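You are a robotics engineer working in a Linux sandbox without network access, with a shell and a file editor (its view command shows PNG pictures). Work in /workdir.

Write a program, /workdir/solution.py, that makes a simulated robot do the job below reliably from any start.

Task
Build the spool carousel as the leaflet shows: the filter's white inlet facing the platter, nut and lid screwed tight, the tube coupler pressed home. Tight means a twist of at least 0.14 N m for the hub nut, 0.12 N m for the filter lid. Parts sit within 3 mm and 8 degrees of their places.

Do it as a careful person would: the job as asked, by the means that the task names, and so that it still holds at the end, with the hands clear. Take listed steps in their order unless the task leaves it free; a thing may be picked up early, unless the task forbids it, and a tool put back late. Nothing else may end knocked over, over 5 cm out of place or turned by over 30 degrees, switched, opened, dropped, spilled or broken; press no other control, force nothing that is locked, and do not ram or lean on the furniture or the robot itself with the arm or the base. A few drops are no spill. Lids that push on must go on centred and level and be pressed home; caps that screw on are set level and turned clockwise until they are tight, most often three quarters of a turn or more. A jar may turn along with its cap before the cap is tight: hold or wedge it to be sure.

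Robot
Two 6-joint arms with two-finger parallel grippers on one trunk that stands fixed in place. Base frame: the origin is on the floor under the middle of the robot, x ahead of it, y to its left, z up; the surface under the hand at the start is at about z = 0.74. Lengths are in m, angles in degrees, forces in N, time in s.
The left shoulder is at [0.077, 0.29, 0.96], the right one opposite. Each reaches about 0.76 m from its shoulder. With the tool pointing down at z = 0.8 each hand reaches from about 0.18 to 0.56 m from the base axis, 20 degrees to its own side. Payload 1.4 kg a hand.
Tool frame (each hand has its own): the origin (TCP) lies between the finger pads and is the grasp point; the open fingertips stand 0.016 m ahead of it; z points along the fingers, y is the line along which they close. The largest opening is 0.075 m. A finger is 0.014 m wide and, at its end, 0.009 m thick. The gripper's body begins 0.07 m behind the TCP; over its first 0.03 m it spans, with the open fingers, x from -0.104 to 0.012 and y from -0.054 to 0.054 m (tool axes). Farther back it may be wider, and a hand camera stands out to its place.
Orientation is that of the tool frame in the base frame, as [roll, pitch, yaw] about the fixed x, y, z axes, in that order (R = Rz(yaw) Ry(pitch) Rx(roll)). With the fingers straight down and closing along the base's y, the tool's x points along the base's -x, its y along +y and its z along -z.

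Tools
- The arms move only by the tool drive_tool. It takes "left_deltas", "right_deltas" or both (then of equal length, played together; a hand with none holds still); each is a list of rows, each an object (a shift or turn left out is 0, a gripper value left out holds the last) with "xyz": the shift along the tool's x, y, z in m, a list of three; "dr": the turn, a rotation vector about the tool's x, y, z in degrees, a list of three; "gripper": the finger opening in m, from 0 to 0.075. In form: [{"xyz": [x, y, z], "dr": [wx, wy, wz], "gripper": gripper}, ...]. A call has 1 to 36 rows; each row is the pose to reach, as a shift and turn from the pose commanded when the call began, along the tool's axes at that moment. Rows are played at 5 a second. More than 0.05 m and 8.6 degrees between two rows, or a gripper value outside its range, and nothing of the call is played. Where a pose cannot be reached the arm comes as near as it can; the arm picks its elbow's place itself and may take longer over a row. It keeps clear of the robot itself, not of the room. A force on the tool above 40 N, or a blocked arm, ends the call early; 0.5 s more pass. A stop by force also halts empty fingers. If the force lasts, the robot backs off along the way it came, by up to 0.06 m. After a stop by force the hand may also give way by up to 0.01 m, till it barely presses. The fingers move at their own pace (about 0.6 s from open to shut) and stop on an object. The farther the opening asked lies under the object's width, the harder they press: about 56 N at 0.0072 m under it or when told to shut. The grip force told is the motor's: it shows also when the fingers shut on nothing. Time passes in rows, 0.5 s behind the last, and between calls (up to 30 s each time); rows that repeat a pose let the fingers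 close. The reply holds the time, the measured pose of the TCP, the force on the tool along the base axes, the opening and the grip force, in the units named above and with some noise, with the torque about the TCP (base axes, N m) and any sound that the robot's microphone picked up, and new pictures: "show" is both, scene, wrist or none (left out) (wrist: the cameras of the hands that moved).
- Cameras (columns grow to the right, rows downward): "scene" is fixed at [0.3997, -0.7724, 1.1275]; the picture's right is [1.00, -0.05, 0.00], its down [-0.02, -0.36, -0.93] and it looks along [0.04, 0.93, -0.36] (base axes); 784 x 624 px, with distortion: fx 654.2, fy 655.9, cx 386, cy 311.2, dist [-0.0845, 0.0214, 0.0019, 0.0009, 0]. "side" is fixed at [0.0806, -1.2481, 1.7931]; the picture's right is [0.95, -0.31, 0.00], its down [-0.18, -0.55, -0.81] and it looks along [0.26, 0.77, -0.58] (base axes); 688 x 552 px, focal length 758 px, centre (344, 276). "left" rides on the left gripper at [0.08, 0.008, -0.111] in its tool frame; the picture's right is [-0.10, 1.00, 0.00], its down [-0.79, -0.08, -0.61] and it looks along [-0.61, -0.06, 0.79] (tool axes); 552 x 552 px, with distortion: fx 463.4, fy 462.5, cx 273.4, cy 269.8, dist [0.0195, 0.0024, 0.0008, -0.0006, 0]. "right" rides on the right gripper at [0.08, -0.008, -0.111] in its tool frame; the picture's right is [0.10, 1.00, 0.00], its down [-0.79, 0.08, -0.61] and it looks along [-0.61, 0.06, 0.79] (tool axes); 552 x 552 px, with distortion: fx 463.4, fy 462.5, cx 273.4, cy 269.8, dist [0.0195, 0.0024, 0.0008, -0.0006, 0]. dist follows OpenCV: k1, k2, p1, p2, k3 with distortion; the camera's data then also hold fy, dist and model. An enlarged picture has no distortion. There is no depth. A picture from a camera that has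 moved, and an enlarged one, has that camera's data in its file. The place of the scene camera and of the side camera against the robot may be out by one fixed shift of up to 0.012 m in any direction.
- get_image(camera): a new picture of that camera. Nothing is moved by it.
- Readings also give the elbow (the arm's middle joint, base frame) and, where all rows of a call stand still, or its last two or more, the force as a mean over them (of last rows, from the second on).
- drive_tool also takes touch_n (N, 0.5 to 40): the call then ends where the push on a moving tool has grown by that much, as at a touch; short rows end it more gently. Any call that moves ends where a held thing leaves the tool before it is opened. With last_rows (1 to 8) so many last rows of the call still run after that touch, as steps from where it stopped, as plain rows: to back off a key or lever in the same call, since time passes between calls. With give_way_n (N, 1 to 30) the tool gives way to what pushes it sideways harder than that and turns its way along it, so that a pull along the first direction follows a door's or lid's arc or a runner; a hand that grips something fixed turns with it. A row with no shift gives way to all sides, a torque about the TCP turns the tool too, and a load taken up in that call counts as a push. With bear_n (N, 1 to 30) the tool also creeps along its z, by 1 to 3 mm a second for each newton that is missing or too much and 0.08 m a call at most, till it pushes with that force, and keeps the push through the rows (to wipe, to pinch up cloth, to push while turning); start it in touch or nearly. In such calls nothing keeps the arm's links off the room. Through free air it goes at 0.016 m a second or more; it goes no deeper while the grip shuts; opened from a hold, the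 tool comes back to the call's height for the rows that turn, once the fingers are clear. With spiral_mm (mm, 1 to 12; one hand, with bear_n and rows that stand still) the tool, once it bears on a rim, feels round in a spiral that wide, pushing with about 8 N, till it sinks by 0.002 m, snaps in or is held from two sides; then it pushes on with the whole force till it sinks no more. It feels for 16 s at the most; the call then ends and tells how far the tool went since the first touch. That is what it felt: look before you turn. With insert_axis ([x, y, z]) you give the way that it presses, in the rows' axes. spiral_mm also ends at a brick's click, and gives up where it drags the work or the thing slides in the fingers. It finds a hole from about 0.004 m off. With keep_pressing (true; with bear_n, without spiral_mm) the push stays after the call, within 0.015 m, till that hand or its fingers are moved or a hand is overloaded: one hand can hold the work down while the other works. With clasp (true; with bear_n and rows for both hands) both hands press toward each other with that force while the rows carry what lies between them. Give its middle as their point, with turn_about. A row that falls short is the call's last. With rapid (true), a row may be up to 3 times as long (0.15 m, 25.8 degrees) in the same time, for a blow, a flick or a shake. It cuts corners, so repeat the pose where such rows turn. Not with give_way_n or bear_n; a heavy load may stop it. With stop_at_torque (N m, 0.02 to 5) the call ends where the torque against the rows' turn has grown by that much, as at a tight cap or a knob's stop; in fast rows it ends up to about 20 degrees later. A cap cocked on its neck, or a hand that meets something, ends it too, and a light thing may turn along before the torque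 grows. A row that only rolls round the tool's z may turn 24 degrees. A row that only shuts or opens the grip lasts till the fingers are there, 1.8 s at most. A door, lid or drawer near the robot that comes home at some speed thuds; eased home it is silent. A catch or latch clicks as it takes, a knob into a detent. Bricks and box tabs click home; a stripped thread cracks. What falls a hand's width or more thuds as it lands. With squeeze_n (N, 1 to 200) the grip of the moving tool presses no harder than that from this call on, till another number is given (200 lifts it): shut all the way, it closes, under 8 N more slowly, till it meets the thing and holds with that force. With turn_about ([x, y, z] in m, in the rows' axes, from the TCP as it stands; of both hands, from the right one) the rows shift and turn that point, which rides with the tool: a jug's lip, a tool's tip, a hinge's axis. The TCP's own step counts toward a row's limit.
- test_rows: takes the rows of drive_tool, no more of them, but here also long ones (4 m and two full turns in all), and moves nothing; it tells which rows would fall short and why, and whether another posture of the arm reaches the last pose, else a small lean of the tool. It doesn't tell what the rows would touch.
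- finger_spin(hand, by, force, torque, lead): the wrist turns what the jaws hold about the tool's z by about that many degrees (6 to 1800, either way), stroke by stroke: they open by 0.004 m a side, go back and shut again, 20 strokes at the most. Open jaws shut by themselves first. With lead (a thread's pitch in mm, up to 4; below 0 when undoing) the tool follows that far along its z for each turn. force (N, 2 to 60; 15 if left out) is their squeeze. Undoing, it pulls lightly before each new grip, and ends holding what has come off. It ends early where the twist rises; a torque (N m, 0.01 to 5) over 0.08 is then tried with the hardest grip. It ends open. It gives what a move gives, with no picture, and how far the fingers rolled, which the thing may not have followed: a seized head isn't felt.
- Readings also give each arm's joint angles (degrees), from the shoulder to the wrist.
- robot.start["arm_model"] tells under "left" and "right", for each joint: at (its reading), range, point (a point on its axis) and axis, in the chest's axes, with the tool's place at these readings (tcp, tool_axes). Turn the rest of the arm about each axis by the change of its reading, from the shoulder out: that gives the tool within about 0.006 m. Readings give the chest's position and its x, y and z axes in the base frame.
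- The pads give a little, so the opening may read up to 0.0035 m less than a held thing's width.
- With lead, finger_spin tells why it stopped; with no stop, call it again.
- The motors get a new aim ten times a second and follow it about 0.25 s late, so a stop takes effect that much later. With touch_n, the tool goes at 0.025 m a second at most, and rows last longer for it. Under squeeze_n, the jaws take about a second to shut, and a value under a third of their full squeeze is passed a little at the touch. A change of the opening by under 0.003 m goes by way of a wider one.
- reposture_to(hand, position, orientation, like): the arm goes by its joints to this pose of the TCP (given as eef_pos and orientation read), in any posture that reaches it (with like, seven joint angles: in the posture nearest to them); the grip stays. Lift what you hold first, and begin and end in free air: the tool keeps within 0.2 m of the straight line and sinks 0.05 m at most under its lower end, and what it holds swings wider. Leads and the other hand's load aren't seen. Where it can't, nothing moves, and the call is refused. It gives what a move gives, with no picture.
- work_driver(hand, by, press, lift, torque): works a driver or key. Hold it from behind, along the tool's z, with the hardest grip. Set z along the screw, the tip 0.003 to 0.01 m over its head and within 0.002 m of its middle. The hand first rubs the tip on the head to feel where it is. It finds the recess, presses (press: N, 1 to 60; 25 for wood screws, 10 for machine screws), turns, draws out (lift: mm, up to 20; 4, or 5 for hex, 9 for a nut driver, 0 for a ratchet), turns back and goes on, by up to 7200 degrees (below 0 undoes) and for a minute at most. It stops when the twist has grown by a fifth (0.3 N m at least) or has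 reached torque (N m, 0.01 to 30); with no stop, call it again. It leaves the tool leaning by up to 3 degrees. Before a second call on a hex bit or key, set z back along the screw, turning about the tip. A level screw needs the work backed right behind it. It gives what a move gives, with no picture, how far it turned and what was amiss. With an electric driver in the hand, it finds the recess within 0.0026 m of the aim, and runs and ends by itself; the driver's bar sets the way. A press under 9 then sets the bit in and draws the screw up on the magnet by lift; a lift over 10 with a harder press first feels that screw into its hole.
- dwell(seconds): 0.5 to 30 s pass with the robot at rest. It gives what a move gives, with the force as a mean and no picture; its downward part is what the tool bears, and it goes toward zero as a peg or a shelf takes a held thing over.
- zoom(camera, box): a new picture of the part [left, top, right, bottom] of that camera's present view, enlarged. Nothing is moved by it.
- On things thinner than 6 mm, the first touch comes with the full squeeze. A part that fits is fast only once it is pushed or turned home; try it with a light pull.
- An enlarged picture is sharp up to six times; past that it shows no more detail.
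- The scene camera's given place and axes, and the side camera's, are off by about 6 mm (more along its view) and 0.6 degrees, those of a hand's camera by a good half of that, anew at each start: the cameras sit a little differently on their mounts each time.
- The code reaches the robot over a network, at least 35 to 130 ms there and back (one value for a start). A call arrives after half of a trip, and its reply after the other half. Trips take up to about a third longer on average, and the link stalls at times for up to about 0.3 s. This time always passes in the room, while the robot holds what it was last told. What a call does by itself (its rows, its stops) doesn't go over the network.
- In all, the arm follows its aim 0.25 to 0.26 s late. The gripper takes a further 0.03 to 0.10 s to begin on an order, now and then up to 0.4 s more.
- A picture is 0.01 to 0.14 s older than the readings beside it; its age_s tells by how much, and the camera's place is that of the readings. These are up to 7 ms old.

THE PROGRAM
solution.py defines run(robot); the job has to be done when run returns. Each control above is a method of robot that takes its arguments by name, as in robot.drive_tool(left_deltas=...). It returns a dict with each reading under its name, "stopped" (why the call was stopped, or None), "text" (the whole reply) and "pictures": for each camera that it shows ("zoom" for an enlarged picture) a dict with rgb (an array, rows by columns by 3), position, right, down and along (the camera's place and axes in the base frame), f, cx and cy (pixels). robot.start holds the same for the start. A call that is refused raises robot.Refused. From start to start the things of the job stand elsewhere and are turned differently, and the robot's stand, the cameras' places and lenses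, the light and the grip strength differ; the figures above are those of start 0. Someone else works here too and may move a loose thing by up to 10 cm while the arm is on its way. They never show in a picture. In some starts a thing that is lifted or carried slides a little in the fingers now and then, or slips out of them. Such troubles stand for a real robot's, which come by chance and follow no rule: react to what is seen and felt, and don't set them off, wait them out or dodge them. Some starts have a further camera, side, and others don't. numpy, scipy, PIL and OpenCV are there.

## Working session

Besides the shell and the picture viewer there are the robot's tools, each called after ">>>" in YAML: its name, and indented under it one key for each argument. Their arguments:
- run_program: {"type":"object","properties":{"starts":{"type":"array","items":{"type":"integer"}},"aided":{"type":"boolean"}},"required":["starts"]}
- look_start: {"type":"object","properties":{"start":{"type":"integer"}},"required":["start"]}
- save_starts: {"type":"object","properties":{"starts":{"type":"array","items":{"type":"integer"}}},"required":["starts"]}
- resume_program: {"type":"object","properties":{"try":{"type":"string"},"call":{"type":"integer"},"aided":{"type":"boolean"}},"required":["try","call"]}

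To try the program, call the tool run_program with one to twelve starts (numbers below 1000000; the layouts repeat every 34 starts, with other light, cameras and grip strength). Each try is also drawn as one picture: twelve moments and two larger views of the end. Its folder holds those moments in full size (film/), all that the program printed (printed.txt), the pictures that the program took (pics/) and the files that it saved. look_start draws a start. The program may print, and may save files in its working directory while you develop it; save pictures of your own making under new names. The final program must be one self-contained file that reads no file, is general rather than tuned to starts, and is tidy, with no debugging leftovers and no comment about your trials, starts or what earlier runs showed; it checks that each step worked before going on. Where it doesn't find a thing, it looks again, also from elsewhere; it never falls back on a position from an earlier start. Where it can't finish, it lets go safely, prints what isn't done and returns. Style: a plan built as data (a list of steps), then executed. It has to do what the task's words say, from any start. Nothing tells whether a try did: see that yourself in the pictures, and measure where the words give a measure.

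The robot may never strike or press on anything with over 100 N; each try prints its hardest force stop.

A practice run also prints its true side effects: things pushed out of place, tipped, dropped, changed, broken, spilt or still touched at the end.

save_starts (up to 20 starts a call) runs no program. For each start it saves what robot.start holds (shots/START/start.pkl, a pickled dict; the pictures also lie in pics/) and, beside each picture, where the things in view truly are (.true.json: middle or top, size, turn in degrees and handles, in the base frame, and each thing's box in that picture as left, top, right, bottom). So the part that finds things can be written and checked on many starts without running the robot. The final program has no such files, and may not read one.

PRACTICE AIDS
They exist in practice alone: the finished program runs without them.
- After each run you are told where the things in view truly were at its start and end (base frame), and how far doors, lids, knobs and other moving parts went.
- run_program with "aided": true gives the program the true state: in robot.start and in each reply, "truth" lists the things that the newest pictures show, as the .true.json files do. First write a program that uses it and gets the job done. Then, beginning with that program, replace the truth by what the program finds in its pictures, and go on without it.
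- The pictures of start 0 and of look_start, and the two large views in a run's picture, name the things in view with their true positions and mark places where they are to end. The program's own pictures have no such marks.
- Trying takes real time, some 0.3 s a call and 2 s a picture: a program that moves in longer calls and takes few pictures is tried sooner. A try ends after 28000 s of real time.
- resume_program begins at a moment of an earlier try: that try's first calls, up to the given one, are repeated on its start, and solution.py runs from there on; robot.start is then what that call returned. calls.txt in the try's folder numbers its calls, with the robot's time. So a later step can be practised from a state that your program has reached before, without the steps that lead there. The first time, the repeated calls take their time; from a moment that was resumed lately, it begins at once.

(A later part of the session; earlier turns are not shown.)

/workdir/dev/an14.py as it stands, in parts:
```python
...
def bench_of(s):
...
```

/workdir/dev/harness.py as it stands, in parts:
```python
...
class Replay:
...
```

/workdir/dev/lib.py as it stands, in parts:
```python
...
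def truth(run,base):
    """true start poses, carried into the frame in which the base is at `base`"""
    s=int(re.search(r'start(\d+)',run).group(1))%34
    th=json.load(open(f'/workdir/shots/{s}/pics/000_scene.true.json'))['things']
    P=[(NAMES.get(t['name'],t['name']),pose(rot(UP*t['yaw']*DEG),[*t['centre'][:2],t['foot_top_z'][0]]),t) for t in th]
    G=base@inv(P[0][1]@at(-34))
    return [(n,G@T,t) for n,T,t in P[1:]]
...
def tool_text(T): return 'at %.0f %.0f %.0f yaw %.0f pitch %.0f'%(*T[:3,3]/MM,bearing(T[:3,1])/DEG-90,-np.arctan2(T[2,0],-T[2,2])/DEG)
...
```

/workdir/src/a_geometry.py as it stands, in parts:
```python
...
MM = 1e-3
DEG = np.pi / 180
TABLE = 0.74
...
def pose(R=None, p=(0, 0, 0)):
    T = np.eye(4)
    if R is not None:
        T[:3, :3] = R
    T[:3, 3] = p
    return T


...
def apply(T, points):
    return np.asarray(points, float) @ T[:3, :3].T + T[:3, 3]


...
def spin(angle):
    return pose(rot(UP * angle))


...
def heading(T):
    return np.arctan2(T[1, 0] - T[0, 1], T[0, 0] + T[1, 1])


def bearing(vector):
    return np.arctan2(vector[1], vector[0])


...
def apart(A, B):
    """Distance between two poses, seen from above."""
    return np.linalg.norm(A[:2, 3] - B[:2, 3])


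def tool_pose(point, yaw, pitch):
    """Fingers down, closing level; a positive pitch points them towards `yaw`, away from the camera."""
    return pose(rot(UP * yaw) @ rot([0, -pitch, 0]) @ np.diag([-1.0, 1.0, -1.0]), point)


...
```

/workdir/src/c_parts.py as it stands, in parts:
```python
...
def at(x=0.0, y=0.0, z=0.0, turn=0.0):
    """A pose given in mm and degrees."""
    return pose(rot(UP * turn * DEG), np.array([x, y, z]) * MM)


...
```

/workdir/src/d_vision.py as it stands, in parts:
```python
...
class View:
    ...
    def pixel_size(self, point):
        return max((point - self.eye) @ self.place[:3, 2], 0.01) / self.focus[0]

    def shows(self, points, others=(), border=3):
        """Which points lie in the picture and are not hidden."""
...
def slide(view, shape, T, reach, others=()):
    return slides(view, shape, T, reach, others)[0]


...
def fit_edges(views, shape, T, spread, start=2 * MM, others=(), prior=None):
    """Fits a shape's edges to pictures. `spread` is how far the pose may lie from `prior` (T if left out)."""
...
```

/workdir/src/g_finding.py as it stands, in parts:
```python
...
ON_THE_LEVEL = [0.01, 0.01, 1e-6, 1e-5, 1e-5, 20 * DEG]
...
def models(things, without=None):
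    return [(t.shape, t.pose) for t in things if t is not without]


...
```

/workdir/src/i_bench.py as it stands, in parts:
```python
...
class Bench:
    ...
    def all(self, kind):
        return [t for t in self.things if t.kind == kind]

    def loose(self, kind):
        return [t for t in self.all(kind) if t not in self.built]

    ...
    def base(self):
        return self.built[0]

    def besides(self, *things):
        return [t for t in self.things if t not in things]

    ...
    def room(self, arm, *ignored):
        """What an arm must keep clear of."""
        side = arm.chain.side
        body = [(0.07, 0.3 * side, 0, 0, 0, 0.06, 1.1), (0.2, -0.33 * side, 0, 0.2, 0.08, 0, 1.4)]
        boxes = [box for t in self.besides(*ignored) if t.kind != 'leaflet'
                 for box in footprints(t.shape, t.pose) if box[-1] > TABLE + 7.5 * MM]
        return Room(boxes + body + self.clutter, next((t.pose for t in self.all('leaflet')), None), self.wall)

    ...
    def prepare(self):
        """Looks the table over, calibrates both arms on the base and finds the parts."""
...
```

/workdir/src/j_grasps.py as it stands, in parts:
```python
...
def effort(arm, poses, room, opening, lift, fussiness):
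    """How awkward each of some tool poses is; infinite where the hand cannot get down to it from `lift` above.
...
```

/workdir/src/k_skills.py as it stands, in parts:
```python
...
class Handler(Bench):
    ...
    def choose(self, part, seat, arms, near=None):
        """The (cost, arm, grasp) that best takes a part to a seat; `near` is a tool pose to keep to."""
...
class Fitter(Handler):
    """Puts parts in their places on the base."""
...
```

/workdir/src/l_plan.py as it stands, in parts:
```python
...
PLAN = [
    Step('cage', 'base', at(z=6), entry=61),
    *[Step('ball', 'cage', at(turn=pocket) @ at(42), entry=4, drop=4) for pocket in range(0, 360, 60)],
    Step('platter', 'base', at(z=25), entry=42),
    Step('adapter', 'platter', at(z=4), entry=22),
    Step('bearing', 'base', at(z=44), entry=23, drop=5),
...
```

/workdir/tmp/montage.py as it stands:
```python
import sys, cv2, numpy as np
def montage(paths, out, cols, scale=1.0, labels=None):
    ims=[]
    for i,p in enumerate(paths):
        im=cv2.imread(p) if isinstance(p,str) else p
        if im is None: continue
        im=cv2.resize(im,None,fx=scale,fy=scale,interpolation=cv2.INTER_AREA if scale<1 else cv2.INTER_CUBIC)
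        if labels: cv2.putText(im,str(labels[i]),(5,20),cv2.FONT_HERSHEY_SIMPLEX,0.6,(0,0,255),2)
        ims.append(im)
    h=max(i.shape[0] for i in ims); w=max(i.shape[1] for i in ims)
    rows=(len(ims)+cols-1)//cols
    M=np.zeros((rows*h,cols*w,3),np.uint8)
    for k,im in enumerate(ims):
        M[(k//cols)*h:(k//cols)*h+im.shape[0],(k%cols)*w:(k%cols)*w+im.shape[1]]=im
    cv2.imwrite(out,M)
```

View /workdir/tmp/m.png

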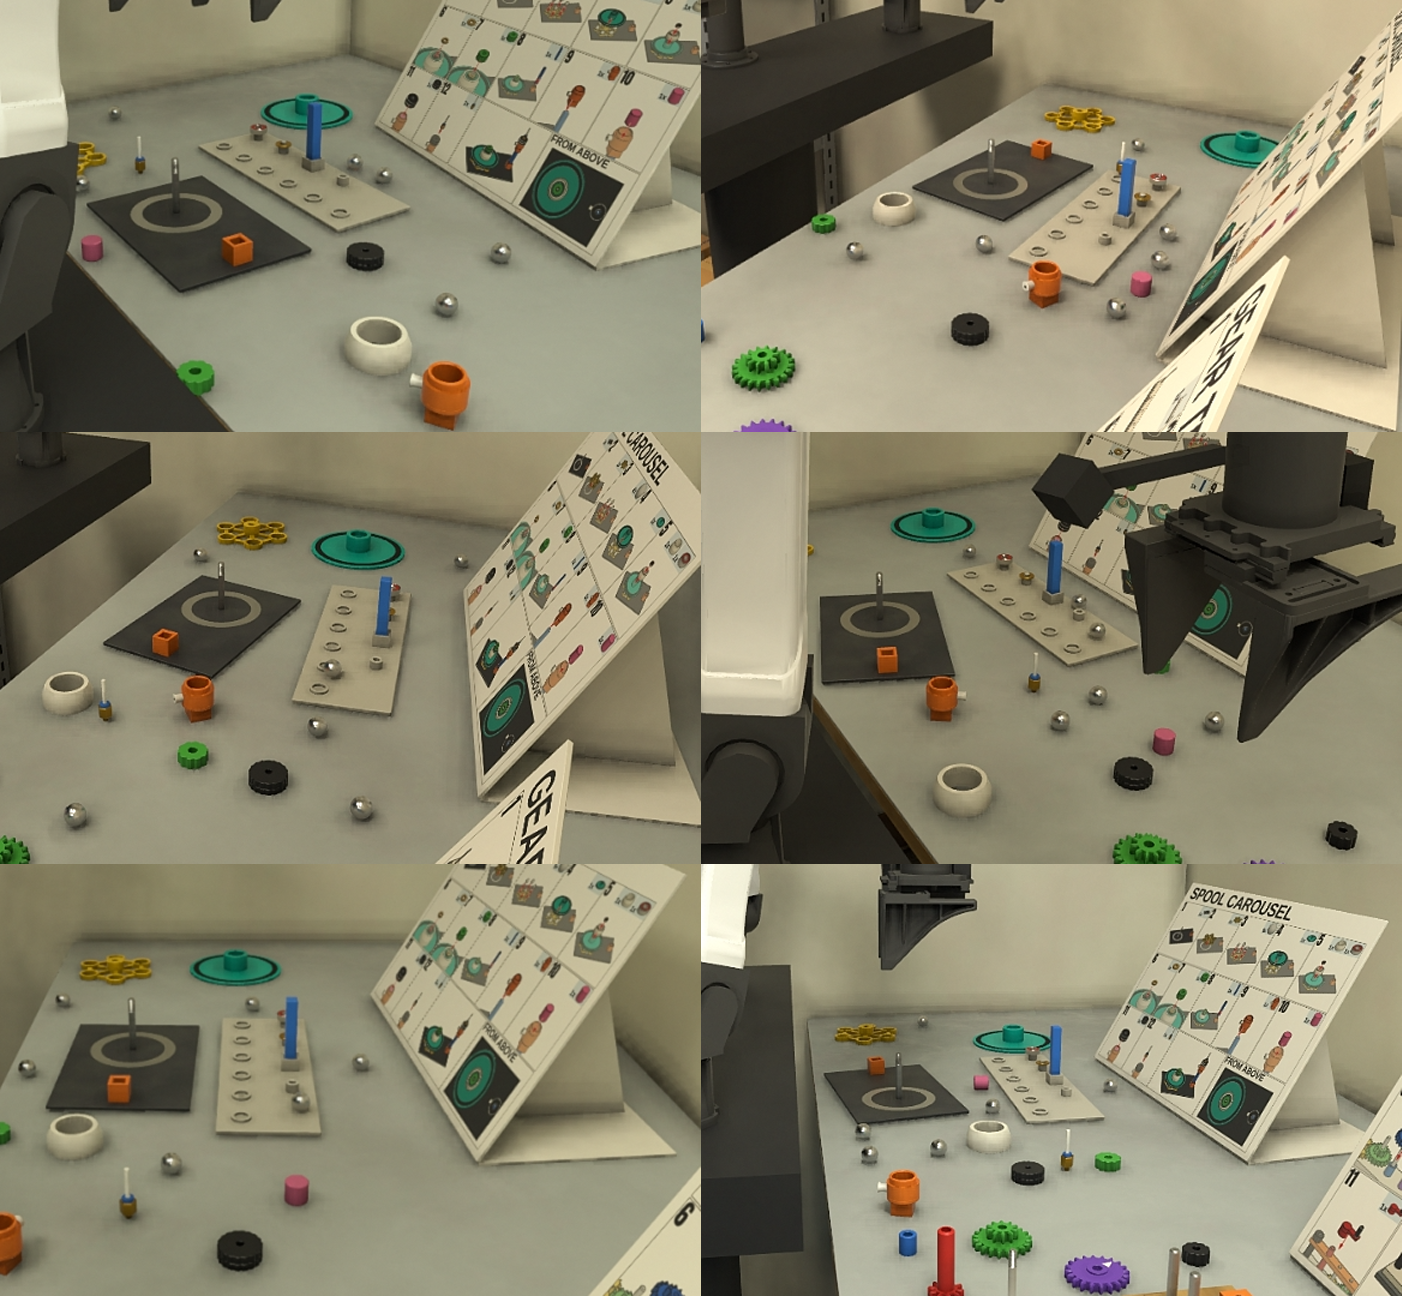

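```bash
cd /workdir/dev && export OMP_NUM_THREADS=1 && cat > an15.py <<'EOF'
from an14 import *
for s in (1,2,4,8,14,15,16):
    b,L=bench_of(s)
    for step in PLAN[:15]:
        if not b.loose(step.kind): continue
        seat=b.seat(step);o=[(*b.choose(p,seat,b.arms),p) for p in b.loose(step.kind)];c,arm,g,p=min(o,key=lambda x:x[0])
        if c>99:
            print(s,step.kind,p.pose[:3,3],heading(p.pose)/DEG,'base',b.base.pose[:2,3],heading(b.base.pose)/DEG)
            for t in b.besides(p,*b.built):
                if apart(t.pose,p.pose)<.25:
                    b.things.remove(t);c,arm,g=b.choose(p,seat,b.arms);b.things.append(t)
                    if c<99: print('   without',t.kind,t.pose[:2,3],'%.1f'%c,arm.name,tool_text(p.pose@g))
            # tilted closing axis
            if step.kind=='ball':
              for arm in b.arms:
                G=np.array([tool_pose(p.middle,y*DEG,pi*DEG)@spin(sp*DEG)@pose(p=[0,0,-.012]) for y in range(-90,91,5) for pi in range(0,56,5) for sp in range(-90,91,10)])
                G=G[abs(G[:,2,1])<.3];cs=effort(arm,G,b.room(arm,p),.03,.025,.3);i=cs.argmin()
                print('   rolled',arm.name,'%.1f'%cs[i],np.isfinite(cs).sum(),G[i][2,:3])
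        p.pose=seat.pose;b.built.append(p)
EOF
python3 an15.py
```

```text
1 ball [0.61 0.07 0.74] 75.0 base [0.36 0.07] -90.0
   without post [0.56 0.09] 3.2 left at 601 69 759 yaw -25 pitch 30
   rolled left inf 0 [ 0.  0. -1.]
   rolled right 4.6 7 [-0.7   0.12 -0.71]
2 ball [0.61 0.03 0.74] -131.0 base [0.37 0.04] 82.0
   without post [0.56 0.03] 3.4 left at 604 27 759 yaw -1 pitch 35
   rolled left 5.0 3 [-0.7  -0.12 -0.71]
   rolled right 6.7 1 [-0.72  0.26 -0.64]
4 ball [ 0.64 -0.12  0.74] -85.0 base [0.38 0.18] -98.0
   rolled left inf 0 [ 0.  0. -1.]
   rolled right 1.0 510 [-0.49 -0.09 -0.87]
8 ball [0.6  0.1  0.75] -33.0 base [0.37 0.18] -110.0
   without post [0.58 0.13] 5.6 left at 600 110 764 yaw -83 pitch 40
   without tray [0.56 0.13] 8.5 left at 598 101 766 yaw -143 pitch -20
   rolled left 1.6 14 [-0.    0.26 -0.97]
   rolled right 3.0 23 [-0.72 -0.26 -0.64]
14 ball [0.63 0.07 0.74] -159.0 base [0.34 0.11] -93.0
   without post [0.57 0.09] 3.5 left at 621 74 759 yaw -19 pitch 35
   rolled left inf 0 [ 0.  0. -1.]
   rolled right inf 0 [ 0.  0. -1.]
15 ball [0.67 0.08 0.74] 39.0 base [0.42 0.12] -91.0
   without post [0.6  0.07] 4.3 left at 667 84 758 yaw -21 pitch 40
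   rolled left inf 0 [ 0.  0. -1.]
   rolled right inf 0 [ 0.  0. -1.]
16 housing [ 0.26 -0.26  0.74] -17.000000000000004 base [0.3  0.06] 99.0
```

```bash
cd /workdir/dev && export OMP_NUM_THREADS=1 && cat > an16.py <<'EOF'
from lib import *
log=lambda *a:None
def refine(b,views,thing,start):
    shape=thing.shape;dots=apply(thing.pose,shape.dots[::10]);others=models(b.things,thing)
    good=sorted([v for v in views if v.shows(dots).mean()>.6],key=lambda v:v.pixel_size(thing.middle))[:4]
    guesses=[start]+[slide(v,shape,start,.015,others)[0] for v in good]
    fits=[fit_edges(good,shape,T,ON_THE_LEVEL,3*MM,others) for T in guesses]
    f=max(fits,key=lambda f:f.share);return f,len(good)
for run in sys.argv[1:]:
    b=Fitter(Replay(run),PLAN);V=[];ts=b.take_stock
    def spy(views): V.extend(views);ts(views)
    b.take_stock=spy;b.prepare();TR=truth(run,b.base.pose)
    p,q=[next(T for n,T,_ in TR if n==k)[:3,3] for k in('post','bearing')];TR.append(('tray',pose(p=[*p[:2],TABLE])@spin(bearing(p-q))@at(0,-27.5),0))
    def err(t,T): 
        c=[T[:2,3]-X[:2,3] for n,X,_ in TR if n==t.kind];return min(c,key=np.linalg.norm)/MM
    o=[]
    for k in('tray','post','bearing','washer'):
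        t=b.all(k)[0];t0=time.time();f,n=refine(b,V,t,t.pose);o.append(f'{k} {err(t,t.pose).round(0)}->{err(t,f.pose).round(0)} {f.share:.2f}/{n} {time.time()-t0:.1f}s');t.pose=f.pose
    print(run,' '.join(o),flush=True)
EOF
(python3 an16.py 020_start14 020_start0 020_start3 020_start7 022_start5 > ../tmp/a.txt 2>&1 & python3 an16.py 022_start21 022_start10 022_start3 022_start7 020_start21 > ../tmp/b.txt 2>&1; wait; cat ../tmp/a.txt ../tmp/b.txt)
```

```text
right calibration [8.1 2.3 0.9 0.5 0.5 0.8 0.9 0.6] [0.63 0.7  0.92 0.95 0.94 0.93 0.92 0.93]
left calibration [0.4 0.9 0.5 0.6 0.6 0.5 0.5 0.5] [0.9  0.82 0.92 0.88 0.88 0.92 0.91 0.91]
found leaflet 0.46 [ 709.9  -107.14  740.  ] 
found platter 0.77 [535.58 380.99 740.  ] 
found cage 0.73 [371.84 419.66 740.  ] 
found post 0.41 [575.34  85.2  746.  ] 
found bearing 0.69 [561.59 200.56 756.  ] 
found washer 0.65 [561.9  144.34 756.  ] 
found tray 0.5 [540.63  84.84 740.  ] 
found housing 0.66 [ 327.07 -222.09  740.  ] 
found nut 0.67 [ 463.97 -101.77  740.  ] 
found felt 0.71 [ 362.19 -108.73  740.  ] 
found coupler 0.56 [442.91 187.47 740.  ] 
found adapter 0.66 [ 411.43 -176.09  740.  ] 
found lid 0.68 [ 264.46 -149.95  740.  ] 
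found ball 0.98 [ 533.98 -155.8   740.  ] 
found ball 0.98 [ 325.43 -166.31  740.  ] 
found ball 0.98 [ 325.12 -120.87  740.  ] 
found ball 0.97 [567.53 -88.68 740.  ] 
found ball 0.95 [622.49  63.73 740.  ] 
found ball 0.94 [547.75 -41.59 746.  ] 
020_start14 tray [6. 1.]->[2. 1.] 0.54/4 1.9s post [14.  2.]->[-1.  1.] 0.71/3 0.4s bearing [-1.  2.]->[-0.  2.] 0.62/4 0.7s washer [-0.  1.]->[-0.  1.] 0.67/4 0.6s
right calibration [0.6 0.6 0.6 1.2 0.5 0.5 1.  1.1] [0.94 0.93 0.88 0.9  0.9  0.93 0.95 0.89]
left calibration [0.6 1.  0.6 0.8 1.2 0.4 1.1 0.4] [0.92 0.91 0.93 0.92 0.87 0.97 0.94 0.94]
found leaflet 0.58 [ 717.23 -178.63  740.  ] 
found platter 0.77 [612.79 308.89 740.  ] 
found cage 0.76 [360.61 260.36 740.  ] 
found post 0.41 [562.73  41.1  746.  ] 
found bearing 0.7 [563.69 155.98 756.  ] 
found washer 0.64 [563.59 100.83 756.  ] 
found tray 0.54 [539.18  40.65 740.  ] 
found housing 0.59 [ 260.58 -156.25  740.  ] 
found nut 0.59 [ 339.95 -289.2   740.  ] 
found felt 0.69 [ 602.55 -199.13  740.  ] 
found coupler 0.53 [627.7  -47.81 740.  ] 
found adapter 0.68 [ 352.75 -154.26  740.  ] 
found lid 0.73 [ 279.43 -225.3   740.  ] 
found ball 0.98 [432.58 -75.72 740.  ] 
found ball 0.98 [ 502.81 -128.42  740.  ] 
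found ball 0.97 [ 422.38 -199.76  740.  ] 
found ball 0.97 [ 458.21 -239.89  740.  ] 
found ball 0.96 [617.51  92.47 740.  ] 
found ball 0.95 [ 447.33 -147.99  740.  ] 
020_start0 tray [ 3. -0.]->[ 2. -1.] 0.54/4 2.1s post [-1.  0.]->[-1.  0.] 0.76/2 0.2s bearing [-1.  0.]->[-1. -0.] 0.55/4 0.8s washer [-0. -0.]->[-0. -0.] 0.75/3 0.5s
right calibration [0.5 0.8 0.8 0.4 0.8 0.6 1.2 0.7] [0.88 0.78 0.78 0.72 0.81 0.79 0.84 0.72]
left calibration [0.5 1.  0.5 0.5 0.7 0.6 0.7 0.7] [0.92 0.82 0.93 0.88 0.88 0.92 0.91 0.89]
found leaflet 0.37 [662.45  58.83 740.  ] 
found platter 0.74 [459.76 465.97 740.  ] 
found cage 0.73 [282.65 414.68 740.  ] 
found post 0.61 [549.82 144.77 746.  ] 
found bearing 0.61 [539.52 264.41 756.  ] 
found washer 0.68 [539.31 207.92 756.  ] 
found tray 0.55 [517.22 148.86 740.  ] 
found housing 0.67 [ 310.45 -158.84  740.  ] 
found nut 0.68 [ 567.72 -111.8   740.  ] 
found felt 0.66 [346.24 -94.55 740.  ] 
found coupler 0.55 [264.93 -46.17 740.  ] 
found adapter 0.59 [ 416.63 -107.95  740.  ] 
found lid 0.76 [502.55 -77.61 740.  ] 
found ball 0.98 [408.25 -46.1  740.  ] 
found ball 0.98 [472.01  70.79 746.  ] 
found ball 0.98 [ 250.36 -110.79  740.  ] 
found ball 0.97 [517.13  83.07 746.  ] 
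found ball 0.97 [540.01 -28.75 740.  ] 
found ball 0.94 [ 434.75 -172.78  740.  ] 
020_start3 tray [4. 1.]->[-0. -0.] 0.44/3 1.4s post [ 9. -4.]->[ 0. -0.] 0.53/4 0.6s bearing [-1.  1.]->[-1.  1.] 0.41/4 0.7s washer [-1. -1.]->[-0.  0.] 0.48/4 0.6s
right calibration [0.4 1.  0.8 0.4 1.2 1.1 1.2 0.6] [0.92 0.91 0.89 0.81 0.91 0.87 0.88 0.84]
left calibration [1.3 0.7 0.6 0.7 0.7 0.7 0.8 0.7] [0.76 0.85 0.91 0.89 0.87 0.91 0.92 0.92]
found leaflet 0.58 [649.6 -63.7 740. ] 
found platter 0.77 [482.05 330.82 740.  ] 
found cage 0.76 [291.38 383.51 740.  ] 
found post 0.63 [519.66  56.52 746.  ] 
found bearing 0.66 [513.14 164.07 756.  ] 
found washer 0.66 [513.89 108.67 756.  ] 
found tray 0.52 [489.95  49.4  740.  ] 
found housing 0.63 [ 433.2  -276.61  740.  ] 
found nut 0.59 [ 333.08 -137.43  740.  ] 
found felt 0.65 [353.43 256.53 750.  ] lying
found coupler 0.3 [ 256.37 -190.97  740.  ] 
found adapter 0.63 [ 244.25 -131.48  740.  ] 
found lid 0.5 [ 418.03 -155.36  740.  ] 
found ball 0.98 [422.45 -14.08 740.  ] 
found ball 0.96 [572.52 -39.97 740.  ] 
found ball 0.92 [583.79 137.39 740.  ] 
found ball 0.88 [568.76  77.49 740.  ] 
found ball 0.73 [ 436.05 -227.13  740.  ] 
found ball 0.71 [ 358.88 -222.11  740.  ] 
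020_start7 tray [ 4. -0.]->[ 3. -2.] 0.37/4 2.2s post [6. 6.]->[ 2. -1.] 0.67/4 0.7s bearing [ 2. -1.]->[ 2. -1.] 0.52/4 1.0s washer [ 2. -2.]->[ 1. -2.] 0.68/4 0.6s
right calibration [0.3 0.4 0.3 0.5 0.5 0.5 0.7 0.7] [0.92 0.91 0.89 0.93 0.88 0.92 0.93 0.86]
left calibration [0.4 0.7 0.7 0.5 0.5 0.5 0.2 0.4] [0.9  0.9  0.94 0.9  0.96 0.95 0.93 0.96]
found leaflet 0.59 [696.89 -27.35 740.  ] 
found platter 0.78 [505.66 417.02 740.  ] 
found cage 0.75 [359.21 419.23 740.  ] 
found post 0.7 [582.66 138.41 746.  ] 
found bearing 0.67 [571.42 257.82 756.  ] 
found washer 0.64 [571.84 202.47 756.  ] 
found tray 0.54 [550.09 142.21 740.  ] 
found housing 0.68 [365.48 -54.64 740.  ] 
found nut 0.68 [ 548.21 -165.93  740.  ] 
found felt 0.74 [314.68 -34.74 740.  ] 
found coupler 0.53 [413.8  272.05 740.  ] 
found adapter 0.59 [ 309.42 -226.94  740.  ] 
found lid 0.75 [ 324.59 -128.18  740.  ] 
found ball 0.98 [ 525.22 -102.27  740.  ] 
found ball 0.98 [547.56 -44.95 740.  ] 
found ball 0.95 [633.76 351.29 740.  ] 
found ball 0.94 [358.75 279.22 740.  ] 
found ball 0.94 [474.47 274.6  740.  ] 
found ball 0.87 [ 395.04 -112.02  740.  ] 
022_start5 tray [5. 0.]->[1. 1.] 0.46/4 1.7s post [10. -4.]->[0. 0.] 0.71/4 0.5s bearing [-1.  1.]->[-1.  1.] 0.60/4 0.7s washer [-0.  0.]->[-0.  0.] 0.79/4 0.5s
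right calibration [0.5 0.6 0.6 0.5 0.6 0.4 0.5 0.9] [0.91 0.93 0.92 0.94 0.93 0.95 0.96 0.95]
left calibration [0.7 0.8 0.8 0.5 0.7 0.5 0.8 0.5] [0.92 0.89 0.9  0.9  0.93 0.93 0.93 0.91]
found leaflet 0.43 [711.4  -56.05 740.  ] 
found platter 0.8 [548.58 367.46 740.  ] 
found cage 0.79 [311.93 253.17 740.  ] 
found post 0.59 [596.44 -46.98 746.  ] 
found bearing 0.6 [599.99  65.2  756.  ] 
found washer 0.53 [596.64   9.28 756.  ] 
found tray 0.52 [565.45 -48.56 740.  ] 
found housing 0.62 [ 281.74 -304.87  740.  ] 
found nut 0.61 [ 260.81 -179.    740.  ] 
found felt 0.75 [ 525.1  -252.22  740.  ] 
found coupler 0.52 [ 448.73 -165.88  740.  ] 
found adapter 0.65 [ 355.08 -170.37  740.  ] 
found lid 0.73 [ 372.29 -287.46  740.  ] 
found ball 0.97 [474.61 177.38 740.  ] 
found ball 0.97 [ 302.73 -242.9   740.  ] 
found ball 0.97 [ 440.9  -263.35  740.  ] 
found ball 0.97 [461.87 243.65 740.  ] 
found ball 0.97 [413.7  -93.54 740.  ] 
found ball 0.95 [404.88 188.49 740.  ] 
022_start21 tray [ 1. -2.]->[ 2. -2.] 0.55/3 1.3s post [5. 1.]->[-1. -2.] 0.85/3 0.4s bearing [-0. -0.]->[ 0. -1.] 0.68/3 0.5s washer [ 0. -2.]->[-0. -2.] 0.73/3 0.3s
right calibration [0.3 0.7 0.8 0.6 0.7 0.9 0.8 1.3] [0.94 0.93 0.91 0.95 0.95 0.93 0.93 0.93]
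left calibration [0.5 0.4 0.5 0.3 0.7 0.7 0.4 0.7] [0.91 0.91 0.92 0.91 0.95 0.94 0.9  0.93]
found leaflet 0.41 [620.16  29.8  740.  ] 
found platter 0.78 [465.28 330.62 740.  ] 
found cage 0.75 [299.77 364.74 740.  ] 
found post 0.56 [514.2   77.97 746.  ] 
found bearing 0.69 [516.1  192.66 756.  ] 
found washer 0.73 [515.51 137.71 756.  ] 
found tray 0.61 [488.05  78.58 740.  ] 
found housing 0.65 [ 221.95 -173.96  740.  ] 
found nut 0.64 [ 235.33 -108.49  740.  ] 
found felt 0.71 [ 371.76 -210.65  740.  ] 
found coupler 0.51 [ 389.78 -124.08  740.  ] 
found adapter 0.68 [ 309.72 -172.87  740.  ] 
found lid 0.78 [379.97 -74.99 740.  ] 
found ball 0.98 [ 526.36 -134.85  740.  ] 
found ball 0.95 [370.06 206.95 740.  ] 
found ball 0.95 [561.29  79.96 740.  ] 
found ball 0.92 [310.17 -93.84 740.  ] 
found ball 0.92 [ 357.55 -264.    740.  ] 
found ball 0.83 [203.83 113.83 740.  ] 
022_start10 tray [ 2. -0.]->[ 3. -0.] 0.49/4 1.9s post [ 1. -1.]->[0. 0.] 0.79/4 0.5s bearing [ 1. -1.]->[ 0. -1.] 0.60/4 0.8s washer [ 1. -1.]->[ 1. -1.] 0.67/4 0.6s
right calibration [0.7 1.3 0.8 1.9 0.7 0.6 1.  0.8] [0.86 0.75 0.78 0.63 0.81 0.78 0.86 0.75]
left calibration [0.5 1.  0.4 0.6 0.7 0.8 0.7 0.9] [0.91 0.82 0.92 0.87 0.88 0.92 0.91 0.87]
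found leaflet 0.44 [662.55  58.85 740.  ] 
found platter 0.68 [460.29 465.21 740.  ] 
found cage 0.73 [282.5  414.25 740.  ] 
found post 0.54 [545.6  146.18 746.  ] 
found bearing 0.62 [539.58 263.08 756.  ] 
found washer 0.66 [539.32 207.08 756.  ] 
found tray 0.56 [517.33 147.36 740.  ] 
found housing 0.67 [ 312.33 -156.41  740.  ] 
found nut 0.68 [ 567.8  -112.46  740.  ] 
found felt 0.65 [345.96 -94.7  740.  ] 
found coupler 0.54 [264.75 -46.63 740.  ] 
found adapter 0.58 [ 416.18 -108.46  740.  ] 
found lid 0.78 [502.8  -78.29 740.  ] 
found ball 0.98 [409.53 -47.34 740.  ] 
found ball 0.98 [472.04  69.57 746.  ] 
found ball 0.97 [517.16  81.85 746.  ] 
found ball 0.97 [ 249.1 -110.8  740. ] 
found ball 0.97 [540.01 -29.99 740.  ] 
found ball 0.95 [ 434.74 -172.78  740.  ] 
022_start3 tray [4. 0.]->[-0. -1.] 0.43/3 1.4s post [ 5. -1.]->[ 1. -1.] 0.61/4 0.6s bearing [-1.  1.]->[-1.  0.] 0.53/4 0.7s washer [-1. -0.]->[-1.  0.] 0.54/4 0.6s
right calibration [0.2 1.  0.8 1.8 1.4 0.8 1.1 0.7] [0.9  0.92 0.88 0.73 0.9  0.85 0.88 0.83]
left calibration [520.6   0.6   0.6   0.6   0.5   0.6   0.9   0.6] [0.71 0.85 0.92 0.89 0.87 0.9  0.92 0.93]
found leaflet 0.57 [648.97 -63.05 740.  ] 
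found platter 0.79 [481.07 333.28 740.  ] 
found cage 0.76 [291.22 384.4  740.  ] 
found post 0.59 [520.03  57.53 746.  ] 
found bearing 0.72 [513.46 165.4  756.  ] 
found washer 0.62 [514.08 110.16 756.  ] 
found tray 0.5 [488.31  51.81 740.  ] 
found housing 0.64 [ 433.69 -275.53  740.  ] 
found nut 0.57 [ 333.59 -135.73  740.  ] 
found felt 0.64 [352.41 257.2  750.  ] lying
found coupler 0.3 [ 257.33 -189.38  740.  ] 
found adapter 0.65 [ 244.53 -130.66  740.  ] 
found lid 0.5 [ 418.2  -154.94  740.  ] 
found ball 0.96 [573.79 -38.69 740.  ] 
found ball 0.93 [422.45 -12.84 740.  ] 
found ball 0.92 [583.78 138.65 740.  ] 
found ball 0.91 [568.76  78.75 740.  ] 
found ball 0.75 [ 436.05 -225.88  740.  ] 
found ball 0.69 [ 360.13 -220.85  740.  ] 
022_start7 tray [2. 1.]->[ 3. -0.] 0.31/4 2.4s post [6. 6.]->[ 2. -2.] 0.61/4 0.7s bearing [ 2. -1.]->[ 2. -1.] 0.50/4 0.9s washer [ 1. -1.]->[ 1. -2.] 0.61/4 0.7s
right calibration [0.4 0.6 0.9 0.7 0.6 0.3 0.5 0.9] [0.92 0.91 0.9  0.93 0.95 0.95 0.96 0.93]
left calibration [0.5 0.8 0.9 0.7 0.9 0.5 0.9 0.6] [0.92 0.91 0.91 0.88 0.94 0.92 0.91 0.93]
found leaflet 0.45 [710.9  -55.98 740.  ] 
found platter 0.8 [548.64 367.82 740.  ] 
found cage 0.78 [312.33 253.59 740.  ] 
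found post 0.6 [596.64 -46.71 746.  ] 
found bearing 0.59 [599.61  65.44 756.  ] 
found washer 0.56 [595.34  10.14 756.  ] 
found tray 0.5 [563.78 -47.94 740.  ] 
found housing 0.59 [ 280.72 -305.09  740.  ] 
found nut 0.61 [ 261.4  -178.97  740.  ] 
found felt 0.74 [ 525.86 -257.33  750.  ] lying
found coupler 0.48 [ 448.68 -165.43  740.  ] 
found adapter 0.71 [ 353.7  -169.78  740.  ] 
found lid 0.74 [ 371.42 -287.52  740.  ] 
found ball 0.97 [403.76 188.72 740.  ] 
found ball 0.97 [ 301.5  -242.92  740.  ] 
found ball 0.97 [473.36 177.4  740.  ] 
found ball 0.97 [ 440.9  -264.56  740.  ] 
found ball 0.97 [461.87 244.9  740.  ] 
found ball 0.97 [413.7  -93.55 740.  ] 
020_start21 tray [-1. -2.]->[ 0. -2.] 0.48/3 1.1s post [5. 1.]->[-1. -2.] 0.73/3 0.3s bearing [-1. -1.]->[-0. -2.] 0.63/3 0.5s washer [-1. -2.]->[-1. -2.] 0.66/3 0.3s
```

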